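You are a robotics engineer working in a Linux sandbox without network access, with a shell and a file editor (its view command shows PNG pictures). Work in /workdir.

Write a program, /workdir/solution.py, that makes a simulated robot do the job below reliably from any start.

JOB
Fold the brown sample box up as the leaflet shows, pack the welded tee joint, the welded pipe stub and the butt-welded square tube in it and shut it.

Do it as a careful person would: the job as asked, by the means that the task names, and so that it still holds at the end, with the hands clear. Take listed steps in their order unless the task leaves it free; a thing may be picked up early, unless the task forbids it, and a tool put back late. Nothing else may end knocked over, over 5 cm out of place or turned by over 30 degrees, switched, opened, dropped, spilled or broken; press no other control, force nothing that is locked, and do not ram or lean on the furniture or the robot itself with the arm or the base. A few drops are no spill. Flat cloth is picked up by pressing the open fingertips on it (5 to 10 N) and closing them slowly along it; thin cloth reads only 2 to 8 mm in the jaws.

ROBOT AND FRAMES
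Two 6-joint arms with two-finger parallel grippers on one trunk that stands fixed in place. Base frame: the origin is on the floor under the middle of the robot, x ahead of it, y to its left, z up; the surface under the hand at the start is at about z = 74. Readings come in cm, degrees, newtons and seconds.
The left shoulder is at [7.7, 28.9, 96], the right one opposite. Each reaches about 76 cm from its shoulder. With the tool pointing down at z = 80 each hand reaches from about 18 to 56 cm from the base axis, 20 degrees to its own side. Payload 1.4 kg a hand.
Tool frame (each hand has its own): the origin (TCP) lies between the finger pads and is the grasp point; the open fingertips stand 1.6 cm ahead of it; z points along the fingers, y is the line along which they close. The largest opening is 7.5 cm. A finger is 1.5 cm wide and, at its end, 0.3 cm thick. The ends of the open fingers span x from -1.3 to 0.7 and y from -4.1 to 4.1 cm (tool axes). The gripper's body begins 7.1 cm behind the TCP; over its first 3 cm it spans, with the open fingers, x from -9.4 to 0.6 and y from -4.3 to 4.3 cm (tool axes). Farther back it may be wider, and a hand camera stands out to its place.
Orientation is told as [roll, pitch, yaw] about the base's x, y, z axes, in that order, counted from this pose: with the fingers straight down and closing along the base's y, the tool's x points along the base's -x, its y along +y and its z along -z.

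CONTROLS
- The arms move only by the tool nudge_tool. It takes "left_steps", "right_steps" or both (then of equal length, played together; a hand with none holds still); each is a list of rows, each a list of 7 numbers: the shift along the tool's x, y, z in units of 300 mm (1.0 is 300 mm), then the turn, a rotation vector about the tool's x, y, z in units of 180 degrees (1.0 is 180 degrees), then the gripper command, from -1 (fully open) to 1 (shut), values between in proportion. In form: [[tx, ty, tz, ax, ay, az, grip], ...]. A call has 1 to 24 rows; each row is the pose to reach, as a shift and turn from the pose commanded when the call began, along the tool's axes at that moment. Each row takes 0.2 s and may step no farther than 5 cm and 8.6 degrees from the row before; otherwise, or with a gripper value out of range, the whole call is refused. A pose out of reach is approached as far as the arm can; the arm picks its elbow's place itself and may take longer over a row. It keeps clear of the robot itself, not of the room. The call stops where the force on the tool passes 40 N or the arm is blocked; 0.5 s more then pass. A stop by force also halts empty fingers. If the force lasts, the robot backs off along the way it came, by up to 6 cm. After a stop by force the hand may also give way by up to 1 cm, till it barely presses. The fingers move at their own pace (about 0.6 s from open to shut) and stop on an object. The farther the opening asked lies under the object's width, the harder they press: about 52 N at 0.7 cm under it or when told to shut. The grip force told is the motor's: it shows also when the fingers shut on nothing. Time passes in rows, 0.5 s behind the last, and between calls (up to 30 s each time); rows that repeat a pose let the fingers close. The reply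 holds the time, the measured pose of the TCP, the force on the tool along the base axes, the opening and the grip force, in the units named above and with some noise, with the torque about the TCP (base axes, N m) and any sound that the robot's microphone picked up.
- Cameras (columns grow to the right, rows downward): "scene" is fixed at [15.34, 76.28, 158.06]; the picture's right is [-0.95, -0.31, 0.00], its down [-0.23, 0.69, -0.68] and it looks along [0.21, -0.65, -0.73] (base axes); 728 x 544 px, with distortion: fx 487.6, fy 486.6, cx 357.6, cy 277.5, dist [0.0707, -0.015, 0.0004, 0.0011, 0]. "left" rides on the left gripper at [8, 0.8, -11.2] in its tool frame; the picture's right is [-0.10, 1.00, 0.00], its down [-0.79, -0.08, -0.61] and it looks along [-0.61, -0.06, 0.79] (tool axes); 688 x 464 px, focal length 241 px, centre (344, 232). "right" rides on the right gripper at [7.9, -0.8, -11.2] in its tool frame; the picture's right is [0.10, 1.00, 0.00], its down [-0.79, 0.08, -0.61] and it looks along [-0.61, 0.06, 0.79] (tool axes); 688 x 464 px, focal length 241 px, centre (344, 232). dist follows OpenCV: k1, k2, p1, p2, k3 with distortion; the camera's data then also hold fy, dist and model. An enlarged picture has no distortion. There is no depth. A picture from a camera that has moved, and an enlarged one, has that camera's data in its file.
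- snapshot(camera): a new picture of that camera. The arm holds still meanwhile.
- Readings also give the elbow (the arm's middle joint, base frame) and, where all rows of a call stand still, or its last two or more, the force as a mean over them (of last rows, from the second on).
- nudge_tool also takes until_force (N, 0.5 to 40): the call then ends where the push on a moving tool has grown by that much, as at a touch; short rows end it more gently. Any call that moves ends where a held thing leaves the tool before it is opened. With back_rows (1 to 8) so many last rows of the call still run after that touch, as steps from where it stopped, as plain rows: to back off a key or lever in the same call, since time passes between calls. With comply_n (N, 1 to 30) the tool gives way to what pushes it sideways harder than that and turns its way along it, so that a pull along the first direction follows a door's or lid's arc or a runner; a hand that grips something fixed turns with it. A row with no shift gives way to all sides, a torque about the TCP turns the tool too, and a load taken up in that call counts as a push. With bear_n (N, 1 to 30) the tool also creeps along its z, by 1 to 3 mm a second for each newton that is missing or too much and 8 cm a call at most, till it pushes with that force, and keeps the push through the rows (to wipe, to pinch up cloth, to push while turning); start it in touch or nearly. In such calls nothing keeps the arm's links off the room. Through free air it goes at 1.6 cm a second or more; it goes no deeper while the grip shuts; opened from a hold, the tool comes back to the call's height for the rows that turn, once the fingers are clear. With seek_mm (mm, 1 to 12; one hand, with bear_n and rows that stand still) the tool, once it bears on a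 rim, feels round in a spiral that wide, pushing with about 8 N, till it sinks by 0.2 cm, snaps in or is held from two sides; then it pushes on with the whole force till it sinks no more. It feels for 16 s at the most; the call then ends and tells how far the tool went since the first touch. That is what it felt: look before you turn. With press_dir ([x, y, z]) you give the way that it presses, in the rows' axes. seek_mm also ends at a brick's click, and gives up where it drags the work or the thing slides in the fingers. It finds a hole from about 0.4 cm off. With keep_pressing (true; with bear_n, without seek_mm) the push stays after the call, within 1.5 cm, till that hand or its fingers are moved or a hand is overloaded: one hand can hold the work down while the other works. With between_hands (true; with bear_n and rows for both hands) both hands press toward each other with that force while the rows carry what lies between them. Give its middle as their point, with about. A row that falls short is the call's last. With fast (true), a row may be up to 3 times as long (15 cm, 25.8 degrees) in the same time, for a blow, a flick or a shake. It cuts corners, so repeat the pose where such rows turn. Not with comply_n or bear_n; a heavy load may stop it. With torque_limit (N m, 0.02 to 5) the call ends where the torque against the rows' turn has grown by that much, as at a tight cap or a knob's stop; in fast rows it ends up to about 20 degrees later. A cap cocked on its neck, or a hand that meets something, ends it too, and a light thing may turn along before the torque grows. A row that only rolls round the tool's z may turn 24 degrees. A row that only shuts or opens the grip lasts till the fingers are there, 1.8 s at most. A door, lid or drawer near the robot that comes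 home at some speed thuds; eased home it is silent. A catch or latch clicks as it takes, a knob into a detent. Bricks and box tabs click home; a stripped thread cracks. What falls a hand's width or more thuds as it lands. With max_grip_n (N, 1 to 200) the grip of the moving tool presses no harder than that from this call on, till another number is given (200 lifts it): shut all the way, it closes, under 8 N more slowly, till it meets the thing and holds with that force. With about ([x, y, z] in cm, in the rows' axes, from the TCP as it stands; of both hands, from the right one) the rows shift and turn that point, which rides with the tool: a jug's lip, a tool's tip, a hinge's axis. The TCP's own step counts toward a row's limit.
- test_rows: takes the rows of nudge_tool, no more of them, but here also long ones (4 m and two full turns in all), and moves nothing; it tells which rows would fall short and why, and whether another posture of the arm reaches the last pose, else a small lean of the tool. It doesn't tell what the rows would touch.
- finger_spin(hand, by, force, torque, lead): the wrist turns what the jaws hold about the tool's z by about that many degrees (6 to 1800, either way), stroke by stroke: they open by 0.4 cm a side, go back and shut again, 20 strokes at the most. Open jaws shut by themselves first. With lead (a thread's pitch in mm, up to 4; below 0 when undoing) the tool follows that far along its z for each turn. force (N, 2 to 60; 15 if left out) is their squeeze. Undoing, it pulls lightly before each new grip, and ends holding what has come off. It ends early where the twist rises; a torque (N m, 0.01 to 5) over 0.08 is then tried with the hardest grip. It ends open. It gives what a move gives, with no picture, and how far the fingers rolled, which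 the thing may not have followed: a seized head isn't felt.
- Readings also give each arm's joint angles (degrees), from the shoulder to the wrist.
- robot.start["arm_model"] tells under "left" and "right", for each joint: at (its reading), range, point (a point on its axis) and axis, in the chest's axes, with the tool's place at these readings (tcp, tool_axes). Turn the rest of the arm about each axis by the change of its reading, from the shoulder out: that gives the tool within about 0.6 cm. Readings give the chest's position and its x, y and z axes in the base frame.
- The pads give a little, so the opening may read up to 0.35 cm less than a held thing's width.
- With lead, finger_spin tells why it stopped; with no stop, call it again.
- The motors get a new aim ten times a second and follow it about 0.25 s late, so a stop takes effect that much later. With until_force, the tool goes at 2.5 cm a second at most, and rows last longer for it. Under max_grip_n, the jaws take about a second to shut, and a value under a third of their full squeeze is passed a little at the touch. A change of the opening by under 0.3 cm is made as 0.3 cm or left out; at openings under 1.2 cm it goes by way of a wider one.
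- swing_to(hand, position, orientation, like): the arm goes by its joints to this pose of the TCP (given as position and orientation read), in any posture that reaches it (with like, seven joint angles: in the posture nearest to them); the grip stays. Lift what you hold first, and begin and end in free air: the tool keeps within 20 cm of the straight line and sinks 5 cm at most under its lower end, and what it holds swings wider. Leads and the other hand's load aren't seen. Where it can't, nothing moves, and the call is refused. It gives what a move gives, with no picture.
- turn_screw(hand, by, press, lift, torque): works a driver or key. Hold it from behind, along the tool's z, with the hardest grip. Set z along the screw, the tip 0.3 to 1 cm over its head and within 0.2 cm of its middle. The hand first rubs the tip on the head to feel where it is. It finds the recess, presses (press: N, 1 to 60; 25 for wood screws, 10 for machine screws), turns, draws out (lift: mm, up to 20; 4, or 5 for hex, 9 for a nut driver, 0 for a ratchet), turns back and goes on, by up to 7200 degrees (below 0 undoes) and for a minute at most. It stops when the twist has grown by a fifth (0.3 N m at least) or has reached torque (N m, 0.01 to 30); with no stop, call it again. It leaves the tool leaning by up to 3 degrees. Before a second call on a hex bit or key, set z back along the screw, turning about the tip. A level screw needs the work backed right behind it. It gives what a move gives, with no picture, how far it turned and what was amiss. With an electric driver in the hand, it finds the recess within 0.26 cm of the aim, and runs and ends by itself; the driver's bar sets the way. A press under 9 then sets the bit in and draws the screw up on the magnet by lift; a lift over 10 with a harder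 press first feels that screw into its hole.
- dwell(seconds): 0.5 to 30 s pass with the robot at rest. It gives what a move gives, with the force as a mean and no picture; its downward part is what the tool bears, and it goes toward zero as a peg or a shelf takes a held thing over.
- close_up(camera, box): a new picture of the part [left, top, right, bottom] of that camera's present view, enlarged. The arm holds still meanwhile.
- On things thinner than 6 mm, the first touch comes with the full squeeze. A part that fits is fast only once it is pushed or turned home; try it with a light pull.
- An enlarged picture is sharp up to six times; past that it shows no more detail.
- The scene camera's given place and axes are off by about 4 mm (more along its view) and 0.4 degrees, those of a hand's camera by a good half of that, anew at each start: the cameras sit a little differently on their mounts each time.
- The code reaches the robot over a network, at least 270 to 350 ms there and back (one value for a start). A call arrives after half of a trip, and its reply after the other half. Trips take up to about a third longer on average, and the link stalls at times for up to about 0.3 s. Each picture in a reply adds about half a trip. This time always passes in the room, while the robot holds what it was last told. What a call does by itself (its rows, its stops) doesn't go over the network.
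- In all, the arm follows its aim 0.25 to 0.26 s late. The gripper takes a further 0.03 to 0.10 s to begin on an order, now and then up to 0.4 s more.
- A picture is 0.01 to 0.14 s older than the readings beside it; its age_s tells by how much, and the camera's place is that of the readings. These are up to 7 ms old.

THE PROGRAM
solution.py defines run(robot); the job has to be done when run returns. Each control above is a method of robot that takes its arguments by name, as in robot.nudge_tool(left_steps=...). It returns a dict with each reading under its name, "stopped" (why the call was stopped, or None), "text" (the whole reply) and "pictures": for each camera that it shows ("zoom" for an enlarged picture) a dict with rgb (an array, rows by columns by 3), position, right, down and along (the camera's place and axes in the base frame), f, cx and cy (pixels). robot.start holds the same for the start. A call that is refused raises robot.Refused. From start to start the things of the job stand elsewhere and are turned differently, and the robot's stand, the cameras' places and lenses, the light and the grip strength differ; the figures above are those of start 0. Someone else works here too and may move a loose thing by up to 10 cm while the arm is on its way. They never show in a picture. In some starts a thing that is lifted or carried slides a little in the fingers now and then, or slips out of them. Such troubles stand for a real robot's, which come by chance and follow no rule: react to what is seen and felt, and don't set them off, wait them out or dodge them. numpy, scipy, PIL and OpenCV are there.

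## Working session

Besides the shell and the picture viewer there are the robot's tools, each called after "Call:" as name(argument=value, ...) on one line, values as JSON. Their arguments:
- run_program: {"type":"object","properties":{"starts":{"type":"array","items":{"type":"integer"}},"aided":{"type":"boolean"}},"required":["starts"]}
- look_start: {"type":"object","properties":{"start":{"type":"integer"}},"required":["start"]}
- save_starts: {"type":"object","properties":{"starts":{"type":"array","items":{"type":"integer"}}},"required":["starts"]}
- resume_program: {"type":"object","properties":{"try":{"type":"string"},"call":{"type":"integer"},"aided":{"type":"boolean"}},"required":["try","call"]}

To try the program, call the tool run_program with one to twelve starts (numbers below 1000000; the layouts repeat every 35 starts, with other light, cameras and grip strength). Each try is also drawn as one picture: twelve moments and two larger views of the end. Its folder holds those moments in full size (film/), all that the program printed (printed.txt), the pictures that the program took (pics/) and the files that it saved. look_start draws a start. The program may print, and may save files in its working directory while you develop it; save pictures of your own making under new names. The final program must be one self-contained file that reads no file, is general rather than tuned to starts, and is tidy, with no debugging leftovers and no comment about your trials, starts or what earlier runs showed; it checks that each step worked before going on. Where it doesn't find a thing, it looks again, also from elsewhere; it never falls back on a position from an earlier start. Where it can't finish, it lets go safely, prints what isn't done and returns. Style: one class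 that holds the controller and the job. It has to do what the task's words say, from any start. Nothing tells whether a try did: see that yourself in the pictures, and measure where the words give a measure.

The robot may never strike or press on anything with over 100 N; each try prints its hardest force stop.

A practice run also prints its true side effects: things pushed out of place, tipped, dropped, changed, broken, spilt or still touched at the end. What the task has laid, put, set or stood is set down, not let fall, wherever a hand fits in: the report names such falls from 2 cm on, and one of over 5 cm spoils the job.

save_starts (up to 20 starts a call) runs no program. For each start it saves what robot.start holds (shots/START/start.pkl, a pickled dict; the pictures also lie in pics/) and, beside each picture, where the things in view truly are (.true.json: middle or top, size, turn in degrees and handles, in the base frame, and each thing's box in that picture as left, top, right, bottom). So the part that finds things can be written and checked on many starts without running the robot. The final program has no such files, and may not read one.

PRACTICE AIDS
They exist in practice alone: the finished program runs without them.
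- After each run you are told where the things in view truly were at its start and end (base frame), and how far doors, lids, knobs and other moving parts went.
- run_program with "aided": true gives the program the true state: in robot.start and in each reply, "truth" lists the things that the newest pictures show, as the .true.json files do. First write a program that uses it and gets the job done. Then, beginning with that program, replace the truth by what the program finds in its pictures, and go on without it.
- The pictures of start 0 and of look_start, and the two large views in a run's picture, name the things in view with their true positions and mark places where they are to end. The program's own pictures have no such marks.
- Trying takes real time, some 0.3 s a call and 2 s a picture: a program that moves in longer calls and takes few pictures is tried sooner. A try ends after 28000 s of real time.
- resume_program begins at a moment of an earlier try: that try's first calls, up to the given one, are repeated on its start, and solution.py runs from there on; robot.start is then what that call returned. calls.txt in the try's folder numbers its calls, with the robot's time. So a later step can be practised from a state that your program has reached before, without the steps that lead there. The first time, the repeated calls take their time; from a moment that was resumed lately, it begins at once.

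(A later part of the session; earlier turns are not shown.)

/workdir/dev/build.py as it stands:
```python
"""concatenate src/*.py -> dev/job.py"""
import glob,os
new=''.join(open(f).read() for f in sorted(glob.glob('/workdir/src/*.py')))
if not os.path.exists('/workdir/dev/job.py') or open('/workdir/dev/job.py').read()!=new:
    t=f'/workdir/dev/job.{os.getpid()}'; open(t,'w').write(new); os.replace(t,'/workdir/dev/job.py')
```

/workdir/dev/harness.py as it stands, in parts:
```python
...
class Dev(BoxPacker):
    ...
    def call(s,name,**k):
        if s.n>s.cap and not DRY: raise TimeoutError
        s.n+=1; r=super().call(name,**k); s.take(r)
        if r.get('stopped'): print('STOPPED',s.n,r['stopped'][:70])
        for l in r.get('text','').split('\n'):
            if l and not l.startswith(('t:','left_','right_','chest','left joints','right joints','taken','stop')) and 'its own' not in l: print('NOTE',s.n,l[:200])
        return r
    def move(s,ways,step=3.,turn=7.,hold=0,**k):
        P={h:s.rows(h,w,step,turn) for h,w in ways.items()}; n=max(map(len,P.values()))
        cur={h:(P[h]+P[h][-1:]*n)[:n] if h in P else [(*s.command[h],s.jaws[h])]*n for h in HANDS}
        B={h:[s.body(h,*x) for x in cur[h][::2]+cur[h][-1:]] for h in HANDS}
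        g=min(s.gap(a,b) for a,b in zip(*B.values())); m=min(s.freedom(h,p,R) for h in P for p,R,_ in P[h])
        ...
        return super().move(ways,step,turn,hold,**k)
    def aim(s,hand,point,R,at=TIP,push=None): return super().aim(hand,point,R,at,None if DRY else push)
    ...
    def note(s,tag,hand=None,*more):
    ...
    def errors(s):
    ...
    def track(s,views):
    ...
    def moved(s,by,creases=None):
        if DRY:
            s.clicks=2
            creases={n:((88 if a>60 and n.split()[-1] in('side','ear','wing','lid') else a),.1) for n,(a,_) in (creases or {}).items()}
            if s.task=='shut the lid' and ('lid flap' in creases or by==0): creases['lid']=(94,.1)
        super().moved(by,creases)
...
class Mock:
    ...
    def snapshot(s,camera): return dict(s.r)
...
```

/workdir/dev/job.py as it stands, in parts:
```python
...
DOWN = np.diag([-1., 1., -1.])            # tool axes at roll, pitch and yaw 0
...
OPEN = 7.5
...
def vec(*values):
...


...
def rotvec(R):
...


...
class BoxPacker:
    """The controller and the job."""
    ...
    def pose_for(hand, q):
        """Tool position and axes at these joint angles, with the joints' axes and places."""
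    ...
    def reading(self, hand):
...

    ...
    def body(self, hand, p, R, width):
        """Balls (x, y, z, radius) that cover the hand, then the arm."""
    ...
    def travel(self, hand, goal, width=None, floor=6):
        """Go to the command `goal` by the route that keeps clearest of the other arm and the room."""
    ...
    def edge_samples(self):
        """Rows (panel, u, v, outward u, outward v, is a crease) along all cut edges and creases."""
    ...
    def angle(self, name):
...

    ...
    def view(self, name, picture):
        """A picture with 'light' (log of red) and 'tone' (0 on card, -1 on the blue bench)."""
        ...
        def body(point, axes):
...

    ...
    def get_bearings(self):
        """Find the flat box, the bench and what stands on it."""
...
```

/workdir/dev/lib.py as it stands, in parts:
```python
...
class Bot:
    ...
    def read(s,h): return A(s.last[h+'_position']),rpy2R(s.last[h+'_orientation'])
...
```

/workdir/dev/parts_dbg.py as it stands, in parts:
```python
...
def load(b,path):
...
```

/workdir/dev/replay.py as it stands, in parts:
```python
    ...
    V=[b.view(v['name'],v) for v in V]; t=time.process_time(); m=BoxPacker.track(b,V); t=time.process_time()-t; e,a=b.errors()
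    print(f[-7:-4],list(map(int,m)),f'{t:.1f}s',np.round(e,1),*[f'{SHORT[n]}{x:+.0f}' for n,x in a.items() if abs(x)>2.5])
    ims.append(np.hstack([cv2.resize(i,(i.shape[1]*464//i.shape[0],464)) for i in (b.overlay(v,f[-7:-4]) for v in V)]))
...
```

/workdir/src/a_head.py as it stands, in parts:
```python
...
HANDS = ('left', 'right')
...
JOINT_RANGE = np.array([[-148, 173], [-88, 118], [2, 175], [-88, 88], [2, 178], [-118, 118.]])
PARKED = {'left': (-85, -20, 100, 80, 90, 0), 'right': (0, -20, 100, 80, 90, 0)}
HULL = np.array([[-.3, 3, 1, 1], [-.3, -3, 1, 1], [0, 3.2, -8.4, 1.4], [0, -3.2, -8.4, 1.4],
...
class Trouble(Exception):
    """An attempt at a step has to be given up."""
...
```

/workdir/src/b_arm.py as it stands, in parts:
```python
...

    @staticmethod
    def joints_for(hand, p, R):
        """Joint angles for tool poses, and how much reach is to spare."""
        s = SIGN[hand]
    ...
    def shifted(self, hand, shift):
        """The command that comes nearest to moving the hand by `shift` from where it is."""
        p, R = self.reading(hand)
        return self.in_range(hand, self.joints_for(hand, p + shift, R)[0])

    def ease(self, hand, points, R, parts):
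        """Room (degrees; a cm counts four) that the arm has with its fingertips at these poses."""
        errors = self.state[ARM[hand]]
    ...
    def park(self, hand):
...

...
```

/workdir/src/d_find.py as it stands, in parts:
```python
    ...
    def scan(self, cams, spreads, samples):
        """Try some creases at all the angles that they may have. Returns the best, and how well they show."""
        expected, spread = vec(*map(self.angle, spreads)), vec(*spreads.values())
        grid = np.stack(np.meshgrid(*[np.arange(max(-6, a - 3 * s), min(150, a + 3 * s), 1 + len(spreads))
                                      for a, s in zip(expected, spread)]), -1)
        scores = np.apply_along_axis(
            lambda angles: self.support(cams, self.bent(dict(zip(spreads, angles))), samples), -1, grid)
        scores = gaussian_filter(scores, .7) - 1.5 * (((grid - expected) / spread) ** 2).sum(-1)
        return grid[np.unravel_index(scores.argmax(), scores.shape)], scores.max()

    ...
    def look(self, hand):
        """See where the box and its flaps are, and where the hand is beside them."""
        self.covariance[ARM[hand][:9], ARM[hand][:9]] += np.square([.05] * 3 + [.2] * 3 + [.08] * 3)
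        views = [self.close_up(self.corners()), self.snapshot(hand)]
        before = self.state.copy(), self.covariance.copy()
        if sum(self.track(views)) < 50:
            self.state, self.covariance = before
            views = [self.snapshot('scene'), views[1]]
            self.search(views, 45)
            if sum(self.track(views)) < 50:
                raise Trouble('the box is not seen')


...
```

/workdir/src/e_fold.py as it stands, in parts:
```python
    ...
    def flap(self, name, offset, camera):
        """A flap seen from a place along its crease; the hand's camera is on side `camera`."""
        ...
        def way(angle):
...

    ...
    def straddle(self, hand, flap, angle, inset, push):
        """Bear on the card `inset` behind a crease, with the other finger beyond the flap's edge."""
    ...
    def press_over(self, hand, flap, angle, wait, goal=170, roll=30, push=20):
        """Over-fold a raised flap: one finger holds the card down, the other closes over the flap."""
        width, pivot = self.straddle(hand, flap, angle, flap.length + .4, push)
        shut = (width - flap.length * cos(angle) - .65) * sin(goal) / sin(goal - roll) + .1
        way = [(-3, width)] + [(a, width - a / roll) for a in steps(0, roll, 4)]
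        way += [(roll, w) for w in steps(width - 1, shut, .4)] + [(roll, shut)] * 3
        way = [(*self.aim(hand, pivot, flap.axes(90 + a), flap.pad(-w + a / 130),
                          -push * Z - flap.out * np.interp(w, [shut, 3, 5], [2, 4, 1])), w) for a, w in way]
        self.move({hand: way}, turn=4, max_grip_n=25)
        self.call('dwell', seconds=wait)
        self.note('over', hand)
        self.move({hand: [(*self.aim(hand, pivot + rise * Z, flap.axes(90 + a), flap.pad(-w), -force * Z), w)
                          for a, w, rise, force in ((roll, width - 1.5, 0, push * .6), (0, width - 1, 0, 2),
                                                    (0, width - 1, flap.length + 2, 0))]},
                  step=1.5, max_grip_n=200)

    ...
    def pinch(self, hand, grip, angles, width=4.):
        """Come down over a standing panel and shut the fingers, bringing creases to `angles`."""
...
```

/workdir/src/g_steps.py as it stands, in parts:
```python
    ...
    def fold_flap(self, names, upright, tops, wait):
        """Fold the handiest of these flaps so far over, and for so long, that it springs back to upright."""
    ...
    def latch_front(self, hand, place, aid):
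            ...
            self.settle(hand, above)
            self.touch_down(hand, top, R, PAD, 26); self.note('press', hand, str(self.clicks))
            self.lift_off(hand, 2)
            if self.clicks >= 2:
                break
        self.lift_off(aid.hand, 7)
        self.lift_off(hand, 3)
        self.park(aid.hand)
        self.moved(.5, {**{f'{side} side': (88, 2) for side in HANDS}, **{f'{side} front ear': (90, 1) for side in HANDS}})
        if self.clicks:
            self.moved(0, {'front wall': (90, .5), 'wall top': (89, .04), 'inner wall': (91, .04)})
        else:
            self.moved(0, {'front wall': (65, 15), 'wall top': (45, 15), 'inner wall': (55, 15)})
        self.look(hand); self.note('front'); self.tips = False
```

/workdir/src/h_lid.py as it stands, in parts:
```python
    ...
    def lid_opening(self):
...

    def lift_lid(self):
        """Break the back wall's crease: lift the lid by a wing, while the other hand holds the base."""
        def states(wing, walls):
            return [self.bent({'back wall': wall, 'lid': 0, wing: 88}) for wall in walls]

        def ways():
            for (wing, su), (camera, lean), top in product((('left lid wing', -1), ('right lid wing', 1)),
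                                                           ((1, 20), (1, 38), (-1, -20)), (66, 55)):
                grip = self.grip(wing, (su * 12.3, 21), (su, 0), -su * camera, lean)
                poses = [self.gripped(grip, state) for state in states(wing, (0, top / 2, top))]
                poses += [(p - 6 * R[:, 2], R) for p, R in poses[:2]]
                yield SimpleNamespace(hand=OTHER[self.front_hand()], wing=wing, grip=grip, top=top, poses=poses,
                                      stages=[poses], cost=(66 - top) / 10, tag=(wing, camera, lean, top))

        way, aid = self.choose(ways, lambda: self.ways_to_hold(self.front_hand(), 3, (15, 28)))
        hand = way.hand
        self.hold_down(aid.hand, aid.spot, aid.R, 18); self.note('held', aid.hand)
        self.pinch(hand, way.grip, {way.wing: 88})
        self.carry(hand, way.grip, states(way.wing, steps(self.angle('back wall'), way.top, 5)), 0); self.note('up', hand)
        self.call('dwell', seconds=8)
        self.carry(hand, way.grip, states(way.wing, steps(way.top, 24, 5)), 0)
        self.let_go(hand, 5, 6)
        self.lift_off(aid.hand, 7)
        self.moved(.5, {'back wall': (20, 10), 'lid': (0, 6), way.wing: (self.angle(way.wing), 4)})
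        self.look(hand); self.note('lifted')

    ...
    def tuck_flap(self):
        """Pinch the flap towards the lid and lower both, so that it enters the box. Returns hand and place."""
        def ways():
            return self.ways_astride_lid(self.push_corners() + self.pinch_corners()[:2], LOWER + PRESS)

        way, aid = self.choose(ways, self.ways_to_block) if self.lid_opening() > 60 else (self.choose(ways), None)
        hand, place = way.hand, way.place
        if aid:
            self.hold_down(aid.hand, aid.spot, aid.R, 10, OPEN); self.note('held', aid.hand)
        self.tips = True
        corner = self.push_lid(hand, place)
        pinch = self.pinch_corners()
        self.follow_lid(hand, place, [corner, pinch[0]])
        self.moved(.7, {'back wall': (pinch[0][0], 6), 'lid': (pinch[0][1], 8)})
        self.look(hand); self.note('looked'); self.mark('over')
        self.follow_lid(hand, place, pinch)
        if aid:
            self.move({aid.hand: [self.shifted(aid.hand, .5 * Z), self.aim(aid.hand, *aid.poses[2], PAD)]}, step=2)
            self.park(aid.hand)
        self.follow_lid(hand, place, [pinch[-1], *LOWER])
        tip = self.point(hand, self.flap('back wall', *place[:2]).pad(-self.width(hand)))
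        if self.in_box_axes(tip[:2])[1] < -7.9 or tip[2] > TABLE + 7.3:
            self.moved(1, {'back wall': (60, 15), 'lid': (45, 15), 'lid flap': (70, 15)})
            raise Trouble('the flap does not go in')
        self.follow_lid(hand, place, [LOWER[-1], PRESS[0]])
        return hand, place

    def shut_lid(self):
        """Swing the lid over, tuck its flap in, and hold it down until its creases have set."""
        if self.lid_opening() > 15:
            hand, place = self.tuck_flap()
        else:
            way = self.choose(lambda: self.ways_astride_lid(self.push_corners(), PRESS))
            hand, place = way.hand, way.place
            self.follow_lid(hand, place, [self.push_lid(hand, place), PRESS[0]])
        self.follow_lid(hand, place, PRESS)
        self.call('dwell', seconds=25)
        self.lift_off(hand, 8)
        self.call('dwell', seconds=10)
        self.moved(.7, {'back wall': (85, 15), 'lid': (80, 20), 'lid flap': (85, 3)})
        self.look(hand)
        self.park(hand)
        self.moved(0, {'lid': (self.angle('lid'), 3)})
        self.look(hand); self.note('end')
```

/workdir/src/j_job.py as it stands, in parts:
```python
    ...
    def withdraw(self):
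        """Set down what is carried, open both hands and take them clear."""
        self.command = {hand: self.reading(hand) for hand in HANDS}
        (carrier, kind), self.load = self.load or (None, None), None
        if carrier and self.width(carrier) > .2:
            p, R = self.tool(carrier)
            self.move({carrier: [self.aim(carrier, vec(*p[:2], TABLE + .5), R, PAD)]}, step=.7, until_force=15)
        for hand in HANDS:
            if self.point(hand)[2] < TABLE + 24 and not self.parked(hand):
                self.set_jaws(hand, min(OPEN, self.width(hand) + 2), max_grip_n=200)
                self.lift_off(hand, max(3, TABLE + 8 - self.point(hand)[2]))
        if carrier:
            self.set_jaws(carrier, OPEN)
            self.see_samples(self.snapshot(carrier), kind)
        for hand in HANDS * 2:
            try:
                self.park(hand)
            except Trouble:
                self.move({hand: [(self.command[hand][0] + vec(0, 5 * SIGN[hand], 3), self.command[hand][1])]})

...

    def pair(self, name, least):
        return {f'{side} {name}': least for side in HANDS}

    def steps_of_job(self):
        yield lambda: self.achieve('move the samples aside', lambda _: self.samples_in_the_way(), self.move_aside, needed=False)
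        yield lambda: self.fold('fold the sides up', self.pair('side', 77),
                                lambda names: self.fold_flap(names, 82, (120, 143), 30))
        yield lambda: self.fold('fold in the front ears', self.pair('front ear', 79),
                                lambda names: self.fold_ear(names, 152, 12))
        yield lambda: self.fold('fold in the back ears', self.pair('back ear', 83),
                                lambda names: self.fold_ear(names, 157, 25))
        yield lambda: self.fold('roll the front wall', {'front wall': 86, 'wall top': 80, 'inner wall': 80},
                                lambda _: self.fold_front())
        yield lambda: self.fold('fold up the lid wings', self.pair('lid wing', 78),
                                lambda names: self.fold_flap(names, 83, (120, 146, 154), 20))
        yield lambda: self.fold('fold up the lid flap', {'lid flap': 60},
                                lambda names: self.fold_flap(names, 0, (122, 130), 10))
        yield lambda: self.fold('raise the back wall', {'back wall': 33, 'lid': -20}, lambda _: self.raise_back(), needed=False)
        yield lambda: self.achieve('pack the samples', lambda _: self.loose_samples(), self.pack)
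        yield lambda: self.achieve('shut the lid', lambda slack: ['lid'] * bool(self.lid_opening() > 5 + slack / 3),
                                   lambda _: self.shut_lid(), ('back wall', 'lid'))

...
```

View /tmp/a.png

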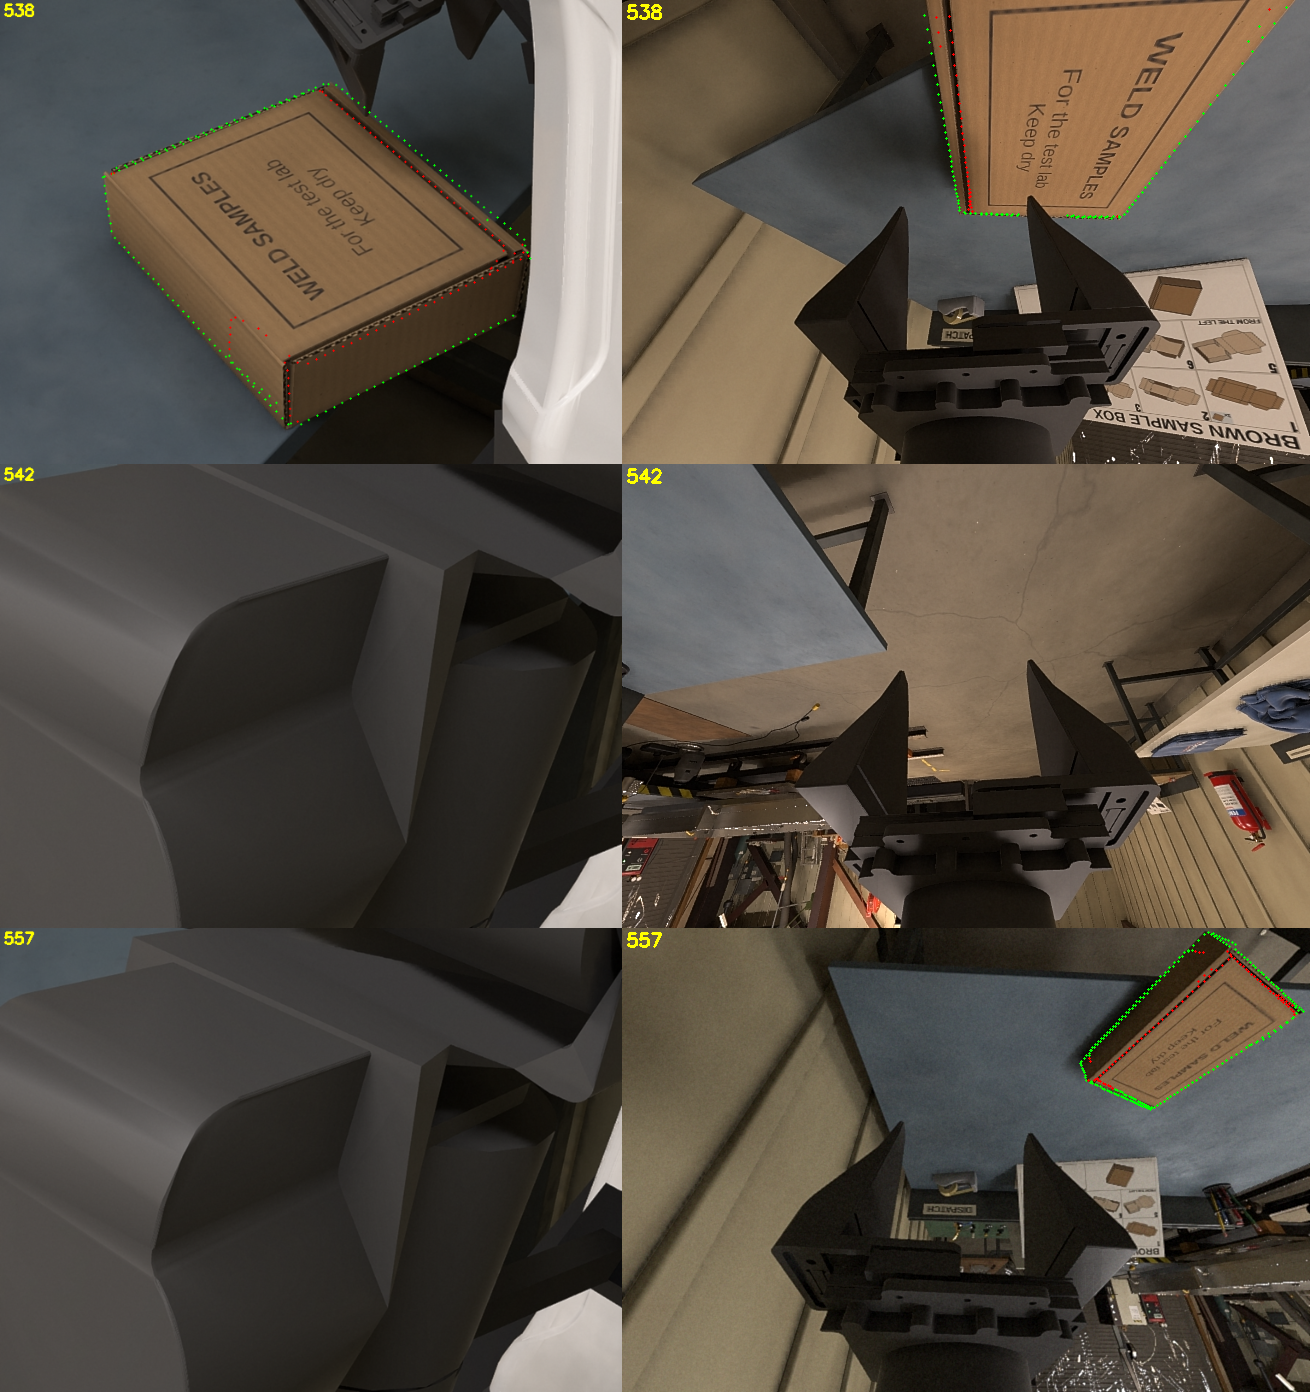

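```bash
cd /workdir; cat > /tmp/cam.py <<'E'
import os,sys; os.environ['DRY']='1'; sys.path.insert(0,'/workdir/dev')
from harness import *
P={'now':(-85,-20,100,80,90,0),'a':(-120,-20,100,80,90,0),'b':(-140,-20,100,80,90,0),'c':(-85,-45,130,75,90,0),'d':(-110,-45,130,75,90,0),'e':(-60,-45,130,75,90,0),'f':(-20,-45,130,75,90,0)}
for k,q in P.items(): print(k,BoxPacker.pose_for('left',np.array(q,float))[0].round(),BoxPacker.pose_for('left',np.array(q,float))[3][2:5].round().tolist())
pts=np.array([(x,y,76) for x in range(22,60,3) for y in range(-15,45,3)],float)
for n in range(35):
    b=Dev(Mock(n)); e=np.array(b.scene['position']); o=[]
    for k,q in P.items():
        balls=b.body('left',*b.pose_for('left',np.array(q,float))[:2],7.5)
        d=pts-e; d/=np.linalg.norm(d,axis=1)[:,None]
        dist=np.linalg.norm(np.cross(d[:,None],balls[:,:3]-e),axis=2)-balls[:,3]-1
        o.append(int(100*(dist.min(1)<0).mean()))
    print(n,e.round(),o)
E
python3 /tmp/cam.py
```

```text
now [  8.  50. 107.] [[5.0, 23.0, 121.0], [7.0, 46.0, 131.0], [8.0, 49.0, 124.0]]
a [ -4.  47. 107.] [[10.0, 24.0, 121.0], [-2.0, 44.0, 131.0], [-3.0, 46.0, 124.0]]
b [ -9.  43. 107.] [[11.0, 25.0, 121.0], [-6.0, 40.0, 131.0], [-8.0, 42.0, 124.0]]
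c [ 7. 41. 99.] [[5.0, 13.0, 115.0], [7.0, 37.0, 123.0], [7.0, 40.0, 116.0]]
d [ 2. 41. 99.] [[12.0, 14.0, 115.0], [4.0, 37.0, 123.0], [3.0, 39.0, 116.0]]
e [12. 40. 99.] [[-2.0, 16.0, 115.0], [10.0, 36.0, 123.0], [11.0, 38.0, 116.0]]
f [17. 34. 99.] [[-10.0, 24.0, 115.0], [13.0, 32.0, 123.0], [15.0, 33.0, 116.0]]
0 [ 15.  76. 158.] [0, 0, 0, 0, 0, 2, 19]
1 [ 11.  77. 185.] [0, 0, 0, 0, 0, 1, 16]
2 [ -4.  90. 139.] [27, 0, 0, 13, 0, 23, 21]
3 [  6.  97. 182.] [0, 0, 0, 0, 0, 8, 22]
4 [ 23. -24. 177.] [0, 0, 0, 0, 0, 0, 0]
5 [  4.  65. 149.] [44, 1, 3, 10, 1, 36, 52]
6 [ 22.  68. 156.] [0, 0, 0, 0, 0, 0, 11]
7 [ 26.  85. 150.] [0, 0, 0, 0, 0, 0, 3]
8 [ -5. 124. 210.] [5, 0, 1, 0, 0, 13, 23]
9 [  9.  83. 137.] [5, 0, 0, 0, 0, 12, 15]
10 [ 36.  99. 142.] [0, 0, 0, 0, 0, 0, 0]
11 [ 18.  88. 150.] [0, 0, 0, 0, 0, 0, 8]
12 [ 31.  68. 156.] [0, 0, 0, 0, 0, 0, 0]
13 [ 14.  72. 147.] [0, 0, 0, 0, 0, 7, 21]
14 [ 20.  90. 136.] [0, 0, 0, 0, 0, 0, 1]
15 [ 10.  59. 155.] [0, 0, 1, 0, 0, 9, 36]
16 [ 30.  74. 151.] [0, 0, 0, 0, 0, 0, 0]
17 [ -9.  80. 148.] [66, 5, 6, 33, 6, 49, 40]
18 [ 20.  87. 145.] [0, 0, 0, 0, 0, 0, 5]
19 [ 17.  79. 149.] [0, 0, 0, 0, 0, 1, 13]
20 [-20. 134. 197.] [24, 2, 2, 12, 1, 23, 24]
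21 [-19.  99. 167.] [55, 7, 8, 30, 9, 41, 36]
22 [ -4.  80. 144.] [55, 2, 3, 23, 2, 41, 35]
23 [ 35.  92. 137.] [0, 0, 0, 0, 0, 0, 0]
24 [ -1. 105. 184.] [9, 0, 0, 0, 0, 15, 26]
25 [ 19. 120. 156.] [0, 0, 0, 0, 0, 0, 1]
26 [-18. 114. 169.] [32, 3, 4, 18, 2, 29, 26]
27 [  3.  84. 144.] [21, 0, 0, 6, 0, 23, 25]
28 [ 37.  83. 153.] [0, 0, 0, 0, 0, 0, 0]
29 [ 13.  66. 154.] [0, 0, 0, 0, 0, 7, 28]
30 [ 20.  77. 150.] [0, 0, 0, 0, 0, 0, 10]
31 [-21. 132. 186.] [26, 2, 3, 15, 2, 25, 24]
32 [-17.  59. 190.] [42, 26, 24, 25, 21, 32, 35]
33 [ 29.  79. 152.] [0, 0, 0, 0, 0, 0, 1]
34 [ 25.  78. 152.] [0, 0, 0, 0, 0, 0, 5]
```

```bash
cd /workdir; python3 - <<'E'
import sys,glob; sys.path.insert(0,'/workdir/dev')
from harness import *
for run in ('099_start88','099_start75','099_start102'):
  o=[]
  for f in sorted(glob.glob(f'runs/{run}/view_*.pkl')):
    V,d=pickle.load(open(f,'rb')); b=Dev.__new__(Dev); b.__dict__.update(d)
    h=V[-1]['name']
    p,R=b.reading(h); c=b.command[h]
    o.append(f"{f[-7:-4]}{h[0]}:{np.linalg.norm(p-c[0]):.1f}/{np.linalg.norm(rotvec(R.T@c[1])):.1f}")
  print(run,' '.join(o))
E
```

```text
099_start88 039l:0.3/0.4 048l:0.2/0.3 052l:0.2/0.5 061l:0.4/0.4 070l:0.3/0.5 079l:0.2/0.4 091l:0.5/0.5 095l:0.2/0.5 103l:0.4/0.6 106l:0.2/0.4 115l:0.2/0.3 127l:0.3/0.4 137l:0.3/0.5 147l:0.4/0.5 150l:0.2/0.6 158l:0.3/0.5 161l:0.2/0.5 169r:0.0/0.0 173l:1.2/0.9 183l:1.4/0.8 186l:1.2/1.1 194l:1.2/0.8 198l:0.8/1.1 208l:1.5/1.0 209l:1.5/1.0 212l:1.3/0.9 221l:1.4/0.8 222l:1.4/0.8 225l:0.9/1.0 233l:1.1/0.6 236l:0.6/1.0 243r:0.0/0.0 246l:0.4/0.8 253r:0.0/0.0 256l:0.2/0.5 263r:0.0/0.0 266l:1.0/0.3 273r:0.0/0.0 277l:0.4/0.8 286l:0.2/0.5 289l:0.2/0.5 297l:0.2/0.1 302l:0.3/0.3 308r:0.4/0.1 318r:0.2/0.4 348r:0.2/0.5 352l:0.2/0.3 361l:0.2/0.5 370l:0.3/0.7 382l:0.4/0.6 386l:0.1/0.7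 394l:0.2/0.3 397l:0.2/0.4 405l:0.1/0.3 408l:0.1/0.4 416l:0.2/0.4 420l:0.1/0.5 429l:0.1/0.1 441l:0.3/0.5 451l:0.3/0.7 454l:0.1/0.4 463l:0.4/0.4 475l:0.4/0.7 479r:0.4/0.2 485l:0.1/0.3 495l:0.2/0.5 500r:0.4/1.3 506l:0.1/0.2 516l:0.3/0.4 521r:0.7/2.4 527l:0.1/0.1 537l:0.3/0.5 542r:0.9/2.7 548l:0.1/0.4 558l:0.4/0.3 568r:0.7/2.5 584r:0.6/2.4 615r:0.7/2.3 626r:0.7/2.3 632l:0.3/0.3 639l:0.1/0.6 640l:0.1/0.6 650r:0.0/0.0 651r:0.0/0.0 653l:0.0/0.0 654l:0.0/0.0 656l:0.0/0.0 657l:0.0/0.0
099_start75 032l:0.1/0.3 041l:0.2/0.4 050l:0.3/0.1 062l:0.2/0.2 072l:0.4/0.7 082l:0.5/0.7 085l:0.2/0.5 093l:0.4/0.3 096l:0.4/0.5 105l:0.3/0.2 117l:0.4/0.6 121r:0.3/0.2 131r:0.3/0.3 134r:0.3/0.4 142r:0.4/0.3 145r:0.4/0.4 155r:0.5/0.9 160l:0.1/0.2 170l:0.3/0.5 173l:0.2/0.4 183l:0.3/0.3 184l:0.3/0.3 187l:0.2/0.3 195l:0.4/0.6 200r:0.1/0.4 209r:0.2/0.4 218r:0.1/0.3 227r:0.3/0.3 232l:0.2/0.5 238r:0.3/0.3 248r:0.2/0.4 279r:0.4/0.2 283l:0.2/0.4 292l:0.2/0.4 301l:0.1/0.4 313l:0.3/0.4 317l:0.2/0.5 325l:0.2/0.2 328l:0.2/0.5 337l:0.2/0.4 346l:0.1/0.3 358l:0.2/0.4 368l:0.2/0.5 371l:0.2/0.3 380l:0.2/0.5 392l:0.3/0.5 396r:0.1/0.2 402l:0.2/0.3 412l:0.1/0.4 417r:0.2/0.5 423l:0.3/0.4 434l:0.1/0.3 445r:0.1/0.4 463r:0.2/0.5 494r:0.1/0.5 505r:0.2/0.5 511l:0.1/0.3 517l:0.7/1.8 538l:0.5/0.6 542l:0.1/0.4 543l:0.1/0.4 545r:0.0/0.0 546r:0.0/0.0 550l:0.2/0.4 551l:0.2/0.4 557r:0.0/0.0
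099_start102 026l:0.2/0.3 035l:0.2/0.2 047l:0.4/0.4 057l:0.4/0.4 060l:0.3/0.3 068l:0.2/0.4 072l:0.2/0.4 081l:0.2/0.2 090l:0.3/0.3 102l:0.2/0.1 106l:0.4/0.4 116l:0.5/0.3 119l:0.3/0.6 129l:0.2/0.5 132l:0.1/0.5 142l:0.4/0.4 145l:0.1/0.3 153l:0.3/0.2 157l:0.1/0.2 167l:0.4/0.6 170l:0.1/0.1 179l:0.7/0.8 184r:0.5/0.6 190l:0.1/0.4 200l:0.3/0.2 231l:0.5/0.4 235r:0.4/0.6 244r:0.4/0.3 256r:0.2/0.3 261l:0.2/0.5 269l:0.5/0.5 272l:0.3/0.5 281l:0.2/0.4 293l:0.3/0.4 303l:0.4/0.6 306l:0.2/0.2 314l:0.5/0.2 317l:0.2/0.4 326l:0.1/0.6 338l:0.3/0.5 341l:0.3/0.6 349l:0.2/0.5 353l:0.2/0.4 360r:0.3/0.3 370r:0.3/0.4 376l:0.1/0.3 382r:0.3/0.5 393r:0.5/0.3 397l:0.0/0.4 405l:0.2/0.6 417r:0.2/0.2 435r:0.2/0.5 468r:0.2/0.4 481l:0.3/0.4 489l:0.3/0.5 495l:0.3/0.3 501r:0.2/0.6 507r:1.0/2.2 527r:0.8/1.2 530r:0.1/0.9
```

```bash
cd /workdir; grep -h -B1 -A4 "chose.*lid wing', -\?1, -\?[23]" runs/099_start{70,75,102}/printed.txt runs/092*/printed.txt | grep "chose\|held\|up w" | sed 's/T: .*\(BW=[0-9]*\)/\1/; s/T: .*|/|/; s/LF=.*|/|/' | cut -c1-140; grep -h "\] up w" runs/099*/printed.txt runs/092*/printed.txt | sed 's/T: .*\(BW=[0-9]*\)/\1/; s/LF=.*|/|/' | cut -c1-100; grep -v "\] r \|\] 9[0-9] \|\] 10[0-9] \|\] choose\|closed\|rolled w\|\] lid \|MARK\|pinched w0.2\|look" runs/099_start70/printed.txt | awk '/NOT DONE fold in the back ears/{f=1} f' | grep -v "broken\|grabbed\|\] top\|swung" | sed 's/T: .*|/|/' | cut -c1-140 | head -70
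```

```text
[579] chose  left ('left lid wing', -1, -20, 55) (-1, 20, 28) 6.66
[586] held w0.00 g40 F[ 2  1 12] |41.7,8.8,-7
[392] chose  left ('left lid wing', -1, -20, 55) (-1, 20, 28) 7.43
[399] held w0.00 g42 F[ 0  0 13] |37.1,4.0,-21
[405] up w0.20 g54 F[ 0  3 -3] BW=48 L=7 |37.0,3.9,-21
[349] chose  right ('right lid wing', 1, 38, 55) (1, 20, 28) 7.48
[356] held w0.00 g39 F[ 1  0 17] |33.5,19.4,-152
[363] up w0.20 g50 F[ 0 -4 -1] BW=48 L=7 |33.5,19.4,-152
[408] chose  left ('left lid wing', -1, -20, 55) (-1, 20, 28) 7.56
[416] held w0.00 g44 F[ 3  2 10] |38.9,7.1,-14
[422] up w0.21 g58 F[ 1  1 -5] BW=54 |38.8,7.1,-13
[499] chose  left ('left lid wing', -1, -20, 55) (1, -10, 28) 6.96
[507] held w0.00 g36 F[ 0  1 12] |36.2,3.6,-21
[513] up w0.22 g50 F[ 0  2 -3] BW=51 L=5 |36.2,3.5,-22
[469] chose  left ('right lid wing', -1, -20, 55) (1, -10, 28) 5.34
[477] held w0.00 g40 F[ 0  0 12] |29.6,12.0,-14
[483] up w0.22 g52 F[ 6 -3 -4] BW=54 |29.6,12.0,-14
[355] chose  right ('right lid wing', 1, 38, 55) (1, 20, 28) 7.39
[363] held w0.00 g37 F[ 2  1 16] |35.9,16.3,-166
[370] up w0.21 g51 F[ 4  4 -1] BW=48 L=8 |35.9,16.3,-166
[363] up w0.20 g50 F[ 0 -4 -1] BW=48 L=7 |33.5,19.4,-152
[592] up w0.22 g42 F[ 0  3 -2] BW=50 L=6 |41.7,8.8,-8
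[405] up w0.20 g54 F[ 0  3 -3] BW=48 L=7 |37.0,3.9,-21
[488] up w0.22 g50 F[  0   5 -10] BW=2 L=48 |41.6,3.4,-19 tilt 7 z75.2
[509] up w0.22 g50 F[ 0  5 -5] BW=2 L=47 |42.2,4.1,-18 tilt 9 z75.5
[530] up w0.22 g50 F[-1  6 -6] BW=2 L=47 |42.9,4.4,-16 tilt 9 z75.5
[551] up w0.22 g50 F[-3  8 -5] BW=2 L=48 |43.4,4.5,-14 tilt 9 z75.5
[422] up w0.21 g58 F[ 1  1 -5] BW=54 |38.8,7.1,-13
[513] up w0.22 g50 F[ 0  2 -3] BW=51 L=5 |36.2,3.5,-22
[483] up w0.22 g52 F[ 6 -3 -4] BW=54 |29.6,12.0,-14
[370] up w0.21 g51 F[ 4  4 -1] BW=48 L=8 |35.9,16.3,-166
NOT DONE fold in the back ears no attempt worked
NOTE 236 left hand out of reach, approached as far as the arm can: row 1 (row 1: the arm can't take that pose from this posture; short by 0.
[253] slid  |40.5,12.7,7
[253] chose  left ('wall top', 3.3, 1, 90) None 8.34
[274] chose  right (5, 1) (-1, 0, -30) 8.4
[282] held w0.00 g40 F[ 0  1 18] |40.6,13.4,7
[291] lift w3.94 g0 F[-3 -3  0] |40.5,13.4,7
[295] raised  |40.5,13.4,7
roll the front wall: the front wall did not come up
[304] chose  left ('wall top', 3.3, 1, 90) None 6.93
[335] chose  right (5, 1) (-1, 0, -30) 8.5
[343] held w0.00 g37 F[ 2  1 18] |40.0,12.4,7
[352] lift w4.08 g0 F[-2 -5  2] |40.0,12.4,7
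[356] raised  |40.0,12.4,7
roll the front wall: the front wall did not come up
[365] chose  left ('wall top', 3.3, 1, 90) None 5.6
[396] chose  right (2.5, 1) (-1, -10, -30) 8.5
[404] held w0.00 g37 F[-4 -1 20] |40.5,11.5,7
[414] lift w4.08 g0 F[-2 -4  0] |40.5,11.5,7
[418] raised  |40.5,11.5,7
roll the front wall: the front wall did not come up
[439] slid  |37.2,9.8,13
[439] chose  right ('wall top', 3.3, 1, 90) None 8.37
roll the front wall: the wall top does not lift
NOT DONE roll the front wall no attempt worked
[485] chose  left ('right lid wing', -1.5, -1, 146) None 7.48
[521] slid  |41.5,9.3,-7
[521] chose  left ('left lid wing', -1.5, 1, 120) None 5.97
[552] over w1.32 g0 F[-3  0 20] |41.5,9.3,-7
[555] pressed  |41.5,9.3,-7
[555] chose  left ('lid flap', 0, -1, 130) None 9.0
[579] chose  left ('left lid wing', -1, -20, 55) (-1, 20, 28) 6.66
[586] held w0.00 g40 F[ 2  1 12] |41.7,8.8,-7
[592] up w0.22 g42 F[ 0  3 -2] |41.7,8.8,-8
[599] lifted  |41.7,8.8,-7
[599] chose  left (0, -1, 22) (-1, -10, 28) 7.9
[607] held w0.00 g30 F[ 0  0 16] |41.7,8.8,-7
[615] upright w7.50 g0 F[-2  1 -1] |41.7,8.8,-8
[621] raised  |41.7,8.7,-7
[621] chose  right (-1, 24) None 6.0
[624] hover w7.50 g0 F[0 1 0] pipe stub (120, 24, 0) [-0.08 -0.23] 0.0 0.96 |41.7,8.7,-7
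[628] taken w2.92 g52 F[-1  0  2] [-0.25 -0.01 -0.05] |41.7,8.7,-7
[636] put w2.90 g52 F[0 1 5] [-0.14  0.11  0.19] |41.7,8.7,-7
[639] placed  pipe stub seen [41.9, 8.8, 75.6]0 |41.7,8.7,-7
[652] slid  |43.4,6.7,13
[652] chose  right (-1, 24) None -2.43
[656] hover w7.50 g0 F[-2 -2  0] pipe stub (210, 24, 0) [ 1.44 -2.26] 0.0 0.83 |43.4,6.7,13
[658] hover w7.50 g0 F[-2 -2  0] pipe stub (90, 24, 0) [ 0.18 -0.61] 0.0 0.8 |43.4,6.7,13
[662] taken w4.48 g52 F[1 2 1] [-0.03  0.03  0.15] |43.4,6.7,13
[669] put w4.48 g52 F[0 0 4] [-0.26 -0.12 -0.46] |43.4,6.7,13
[672] placed  pipe stub seen [43.0, 6.3, 75.6]0 |43.4,6.7,13
[683] slid  |41.9,9.1,26
[683] chose  right (1, 0) None -0.15
[685] hover w7.48 g0 F[-2 -3  0] pipe stub (330, 0, 0) [-1.6   1.84] 0.0 0.9 |41.9,9.1,26
[688] hover w7.48 g0 F[6 5 0] pipe stub (90, 0, 0) [ 0.22 -0.28] 0.0 0.92 |41.9,9.1,26
[692] taken w2.88 g51 F[-1 -1  0] [-0.08 -0.04  0.03] |41.9,9.1,26
[700] put w2.88 g51 F[-1  0  4] [-0.09 -0.02 -0.49] |41.9,9.1,26
[703] placed  pipe stub seen [41.6, 9.8, 75.6]0 |41.9,9.1,26
[717] slid  |44.4,6.3,28
[717] chose  right (-1, 24) None -1.89
[721] hover w7.48 g0 F[-1 -3  0] pipe stub (180, 24, 0) [ 2.92 -2.57] 0.0 0.78 |44.4,6.3,28
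[723] hover w7.48 g0 F[1 1 0] pipe stub (180, 24, 0) [-0.01  0.07] 0.0 0.8 |44.4,6.3,28
[727] taken w2.88 g52 F[1 1 1] [0.01 0.01 0.18] |44.4,6.3,28
[735] put w2.88 g52 F[3 2 5] [-0.07  0.01 -0.27] |44.4,6.3,28
NOTE 736 right hand out of reach, approached as far as the arm can: row 1 (row 1: the arm can't take that pose from this posture; short by 0
[738] placed  pipe stub seen [43.8, 5.8, 75.6]0 |44.4,6.3,28
NOT DONE pack the samples no attempt worked
[755] slid  |40.7,6.1,1
[755] chose  left (0, -1, 22) 0 7.25
[764] held w7.48 g0 F[2 1 7] |40.7,6.1,1
```

```bash
cd /workdir; python3 - <<'E'
def sub(p,a,b):
    s=open(p).read(); assert s.count(a)==1,(p,a,s.count(a)); open(p,'w').write(s.replace(a,b))
sub('src/j_job.py','''        self.command = {hand: self.reading(hand) for hand in HANDS}
        (carrier''','''        (carrier''')
sub('src/b_arm.py','''        p, R = self.reading(hand)
        if np.linalg.norm(p - goal[0]) > 2 or np.linalg.norm(rotvec(R.T @ goal[1])) > 5:
            self.command[hand] = p, R
            self.move({hand: [goal]}, hold=1)
''','''        if self.astray(hand):
            self.call('dwell', seconds=.5)
        if self.astray(hand):
            self.note('resync', hand)
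            self.command[hand] = self.reading(hand)
            self.move({hand: [goal]}, hold=1)

    def astray(self, hand):
        """Whether a free hand is off its command, which a stop leaves only roughly known."""
        (p, R), (meant_p, meant_R) = self.reading(hand), self.command[hand]
        return np.linalg.norm(p - meant_p) > .7 or np.linalg.norm(rotvec(R.T @ meant_R)) > 1.4
''')
sub('src/a_head.py',"'left': (-85, -20, 100, 80, 90, 0)","'left': (-118, -20, 100, 80, 90, 0)")
sub('src/e_fold.py','''        """Over-fold a raised flap: one finger holds the card down, the other closes over the flap."""
        width, pivot = self.straddle(hand, flap, angle, flap.length + .4, push)
''','''        """Over-fold a raised flap: one finger holds the card down, the other closes over the flap.

        A side must not go as far as a wing, or its ears would be bent back against the walls."""
        width, pivot = self.straddle(hand, flap, angle, 4.4 if 'side' in flap.name else flap.length + .4, push)
''')
sub('src/j_job.py',"self.fold_flap(names, 82, (120, 143), 30)","self.fold_flap(names, 77, (120, 143), 30)")
sub('src/d_find.py','''        grid = np.stack(np.meshgrid(*[np.arange(max(-6, a - 3 * s), min(150, a + 3 * s), 1 + len(spreads))
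''','''        least = -45 if all('ear' in name for name in spreads) else -6
        grid = np.stack(np.meshgrid(*[np.arange(max(least, a - 3 * s), min(150, a + 3 * s), 1 + len(spreads))
''')
sub('src/d_find.py','''            if sum(self.track(views)) < 50:
                raise Trouble('the box is not seen')
''','''            if sum(self.track(views)) < 50:
                self.state, self.covariance = before
                raise Trouble('the box is not seen')
''')
sub('src/d_find.py','''            self.state, self.covariance = before
            views = [self.snapshot('scene'), views[1]]''','''            self.state, self.covariance = (part.copy() for part in before)
            views = [self.snapshot('scene'), views[1]]''')
sub('src/h_lid.py',"way.wing: (self.angle(way.wing), 4)})","way.wing: (88, 6)})")
sub('src/h_lid.py',"self.moved(.7, {'back wall': (pinch[0][0], 6), 'lid': (pinch[0][1], 8)})","self.moved(.7, {'back wall': (pinch[0][0], 6), 'lid': (pinch[0][1], 8), **self.pair('back ear', (91, 2))})")
sub('src/h_lid.py','''        self.moved(.7, {'back wall': (85, 15), 'lid': (80, 20), 'lid flap': (85, 3)})
        self.look(hand)
        self.park(hand)
        self.moved(0, {'lid': (self.angle('lid'), 3)})
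        self.look(hand); self.note('end')''','''        self.moved(1, {'back wall': (88, 15), 'lid': (90, 20), 'lid flap': (88, 1), **self.pair('lid wing', (88, 1))})
        self.look(hand); self.note('end')''')
sub('src/j_job.py',"self.lid_opening() > 5 + slack / 3","self.lid_opening() > 7 + slack / 3")
sub('src/j_job.py','''    def pair(self, name, least):
        return {f'{side} {name}': least for side in HANDS}''','''    @staticmethod
    def pair(name, value):
        return {f'{side} {name}': value for side in HANDS}''')
sub('src/g_steps.py',"self.moved(.5, {**{f'{side} side': (88, 2) for side in HANDS}, **{f'{side} front ear': (90, 1) for side in HANDS}})","self.moved(.5, self.pair('side', (88, 2)) | self.pair('front ear', (90, 1)))")
sub('dev/harness.py',"cap=900","cap=700")
E
sed -i "s/if s.task=='shut the lid' and ('lid flap' in creases or by==0): creases\['lid'\]=(94,.1)/if s.task=='shut the lid' and 'lid flap' in creases: creases['lid']=(92,.1)/" dev/harness.py
python3 dev/replay.py 099_start75 538 ; python3 dev/replay.py 099_start102 507 527;  python3 dev/replay.py 099_start70 144 ; timeout 300 python3 dev/dryall.py 5 32 18 4
```

```text
538 [47, 87] 5.1s [ 0.  -0.4  1.5] WT+8 IW-7 LF-3 LS-3 LBE-7 LLW+12 RBE+3 RLW-5
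507 [106, 9] 1.0s [0.3 0.1 0.4] WT+6 IW-6 BW+56 LF+6 LBE+4 RS-6 RFE+7
527 [43, 90] 4.9s [ 0.3  0.2 -0.9] WT+6 IW-5 L-6 LLW-3 RS-7 RFE+7
144 [139, 199] 0.7s [0.1 0.1 0.2] LS+8 LBE+39 RS+5 RFE+7
5: calls 505 slides 5 low [] warns 0 [] []
32: calls 540 slides 6 low [] warns 1 ['524 gap 17.0 joint 8 plat 0.3'] []
18: calls 632 slides 11 low [-19.0, -2.6, 2.8] warns 3 ['103 gap 41.0 joint 1 plat 36.5', '106 gap 37.4 joint 1 plat 26.2'] ['fold the sides up: the box cannot be brought within reach']
4: calls 532 slides 6 low [] warns 0 [] []
```

```bash
cd /workdir; grep -n "\] end" runs/09[2-8]*/printed.txt | sed 's/T: .*\(BW=[0-9]*\)/\1/' | cut -c1-120; cat > dev/endlook.py <<'E'
import sys,glob,re; sys.path.insert(0,'/workdir/dev')
from harness import *
for run,n in [(a.split(':')[0],int(a.split(':')[1])) for a in sys.argv[1:]]:
    V,d=pickle.load(open(f'/workdir/runs/{run}/view_{n:03d}.pkl','rb')); b=Dev.__new__(Dev); b.__dict__.update(d); b.edges=b.edge_samples()
    BoxPacker.moved(b,.5,{'back wall': (88, 15), 'lid': (90, 20), 'lid flap': (88, 1), **b.pair('lid wing', (88, 1)),**b.pair('back ear', (91, 2))})
    V=[b.view(v['name'],v) for v in V]; t=time.process_time(); m=BoxPacker.track(b,V); t=time.process_time()-t; e,a=b.errors()
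    print(run,n,list(map(int,m)),f'{t:.1f}s',np.round(e,1),'est',round(b.angle('back wall')),round(b.angle('lid')),'true',b.T['back wall']['now'],b.T['lid']['now'])
E
python3 dev/endlook.py 099_start75:538 099_start102:527 098_start39:540 097_start39:542
```

```text
runs/092_start39/printed.txt:208:[537] end  BW=84 L=65 LF=27 LS=89 LFE=90 LBE=92 LLW=88 RS=89 RFE=90 RBE=93 RLW=87 |38.7
runs/092_start62/printed.txt:243:[595] end  BW=90 L=64 LF=25 LS=89 LFE=90 LBE=93 LLW=98 RS=89 RFE=90 RBE=89 RLW=87 |34.0
runs/092_start62/printed.txt:302:[680] end  BW=89 L=87 LF=7 LS=91 LFE=90 LBE=90 LLW=98 RS=91 RFE=90 RBE=90 RLW=89 |41.6,
runs/092_start67/printed.txt:206:[542] end  BW=85 L=69 LF=31 LS=89 LFE=90 LBE=93 LLW=87 RS=89 RFE=90 RBE=89 RLW=88 |38.5
runs/097_start39/printed.txt:24:[542] end  BW=90 L=92 LF=88 LLW=88 RLW=88 |37.9,5.3,-12
runs/098_start39/printed.txt:26:[540] end  BW=88 L=92 LF=88 LLW=88 RLW=88 |38.6,6.7,-13
099_start75 538 [0, 98] 5.1s [ 0.2 -0.7  1.4] est 84 95 true 87.5 91.8
099_start102 527 [82, 107] 4.8s [ 0.3  0.2 -0.2] est 89 92 true 86.4 93.3
098_start39 540 [75, 97] 4.1s [ 0.1 -0.1 -0.3] est 89 90 true 88.0 91.9
097_start39 542 [71, 65] 4.3s [ 0.1 -0.1  0.4] est 89 92 true 90.4 91.9
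```

```bash
cd /workdir; ls runs/092_start39/view_5[3-4]* runs/092_start62/view_59* runs/092_start62/view_68* runs/092_start67/view_54*; python3 dev/endlook.py 092_start39:537 092_start62:595 092_start62:680 092_start67:542 2>&1 | tail -5; cat > solution.py <<'E'
import sys; sys.path.insert(0,'/workdir/dev')
from harness import *
import harness; harness.FIX=False
def run(robot):
    b=Dev(robot); b.get_bearings(); print(b.bench_edge,b.bench_end,b.reply['left_position'],b.reply['left_joint angles'])
    cv2.imwrite('room.png',np.uint8(np.clip(b.room*8+60,0,255)))
    b.travel('left',b.aim('left',vec(35,15,90),DOWN),OPEN); b.park('left'); print(b.reply['left_position'],b.reply['t'])
E
```

```text
runs/092_start39/view_537.pkl
runs/092_start39/view_542.pkl
runs/092_start39/view_548.pkl
runs/092_start62/view_595.pkl
runs/092_start62/view_598.pkl
runs/092_start62/view_599.pkl
runs/092_start62/view_680.pkl
runs/092_start67/view_542.pkl
runs/092_start67/view_547.pkl
092_start39 537 [81, 40] 4.6s [ 0.1 -0.1 -0.1] est 85 63 true 83.8 64.7
092_start62 595 [114, 32] 5.9s [ 0.1 -0.1  0.3] est 83 103 true 90.5 63.7
092_start62 680 [45, 0] 4.7s [-0.1  0.1 -0.3] est 97 96 true 88.6 87.1
092_start67 542 [177, 36] 5.2s [ 0.  -0.1  0. ] est 85 68 true 84.7 68.9
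```

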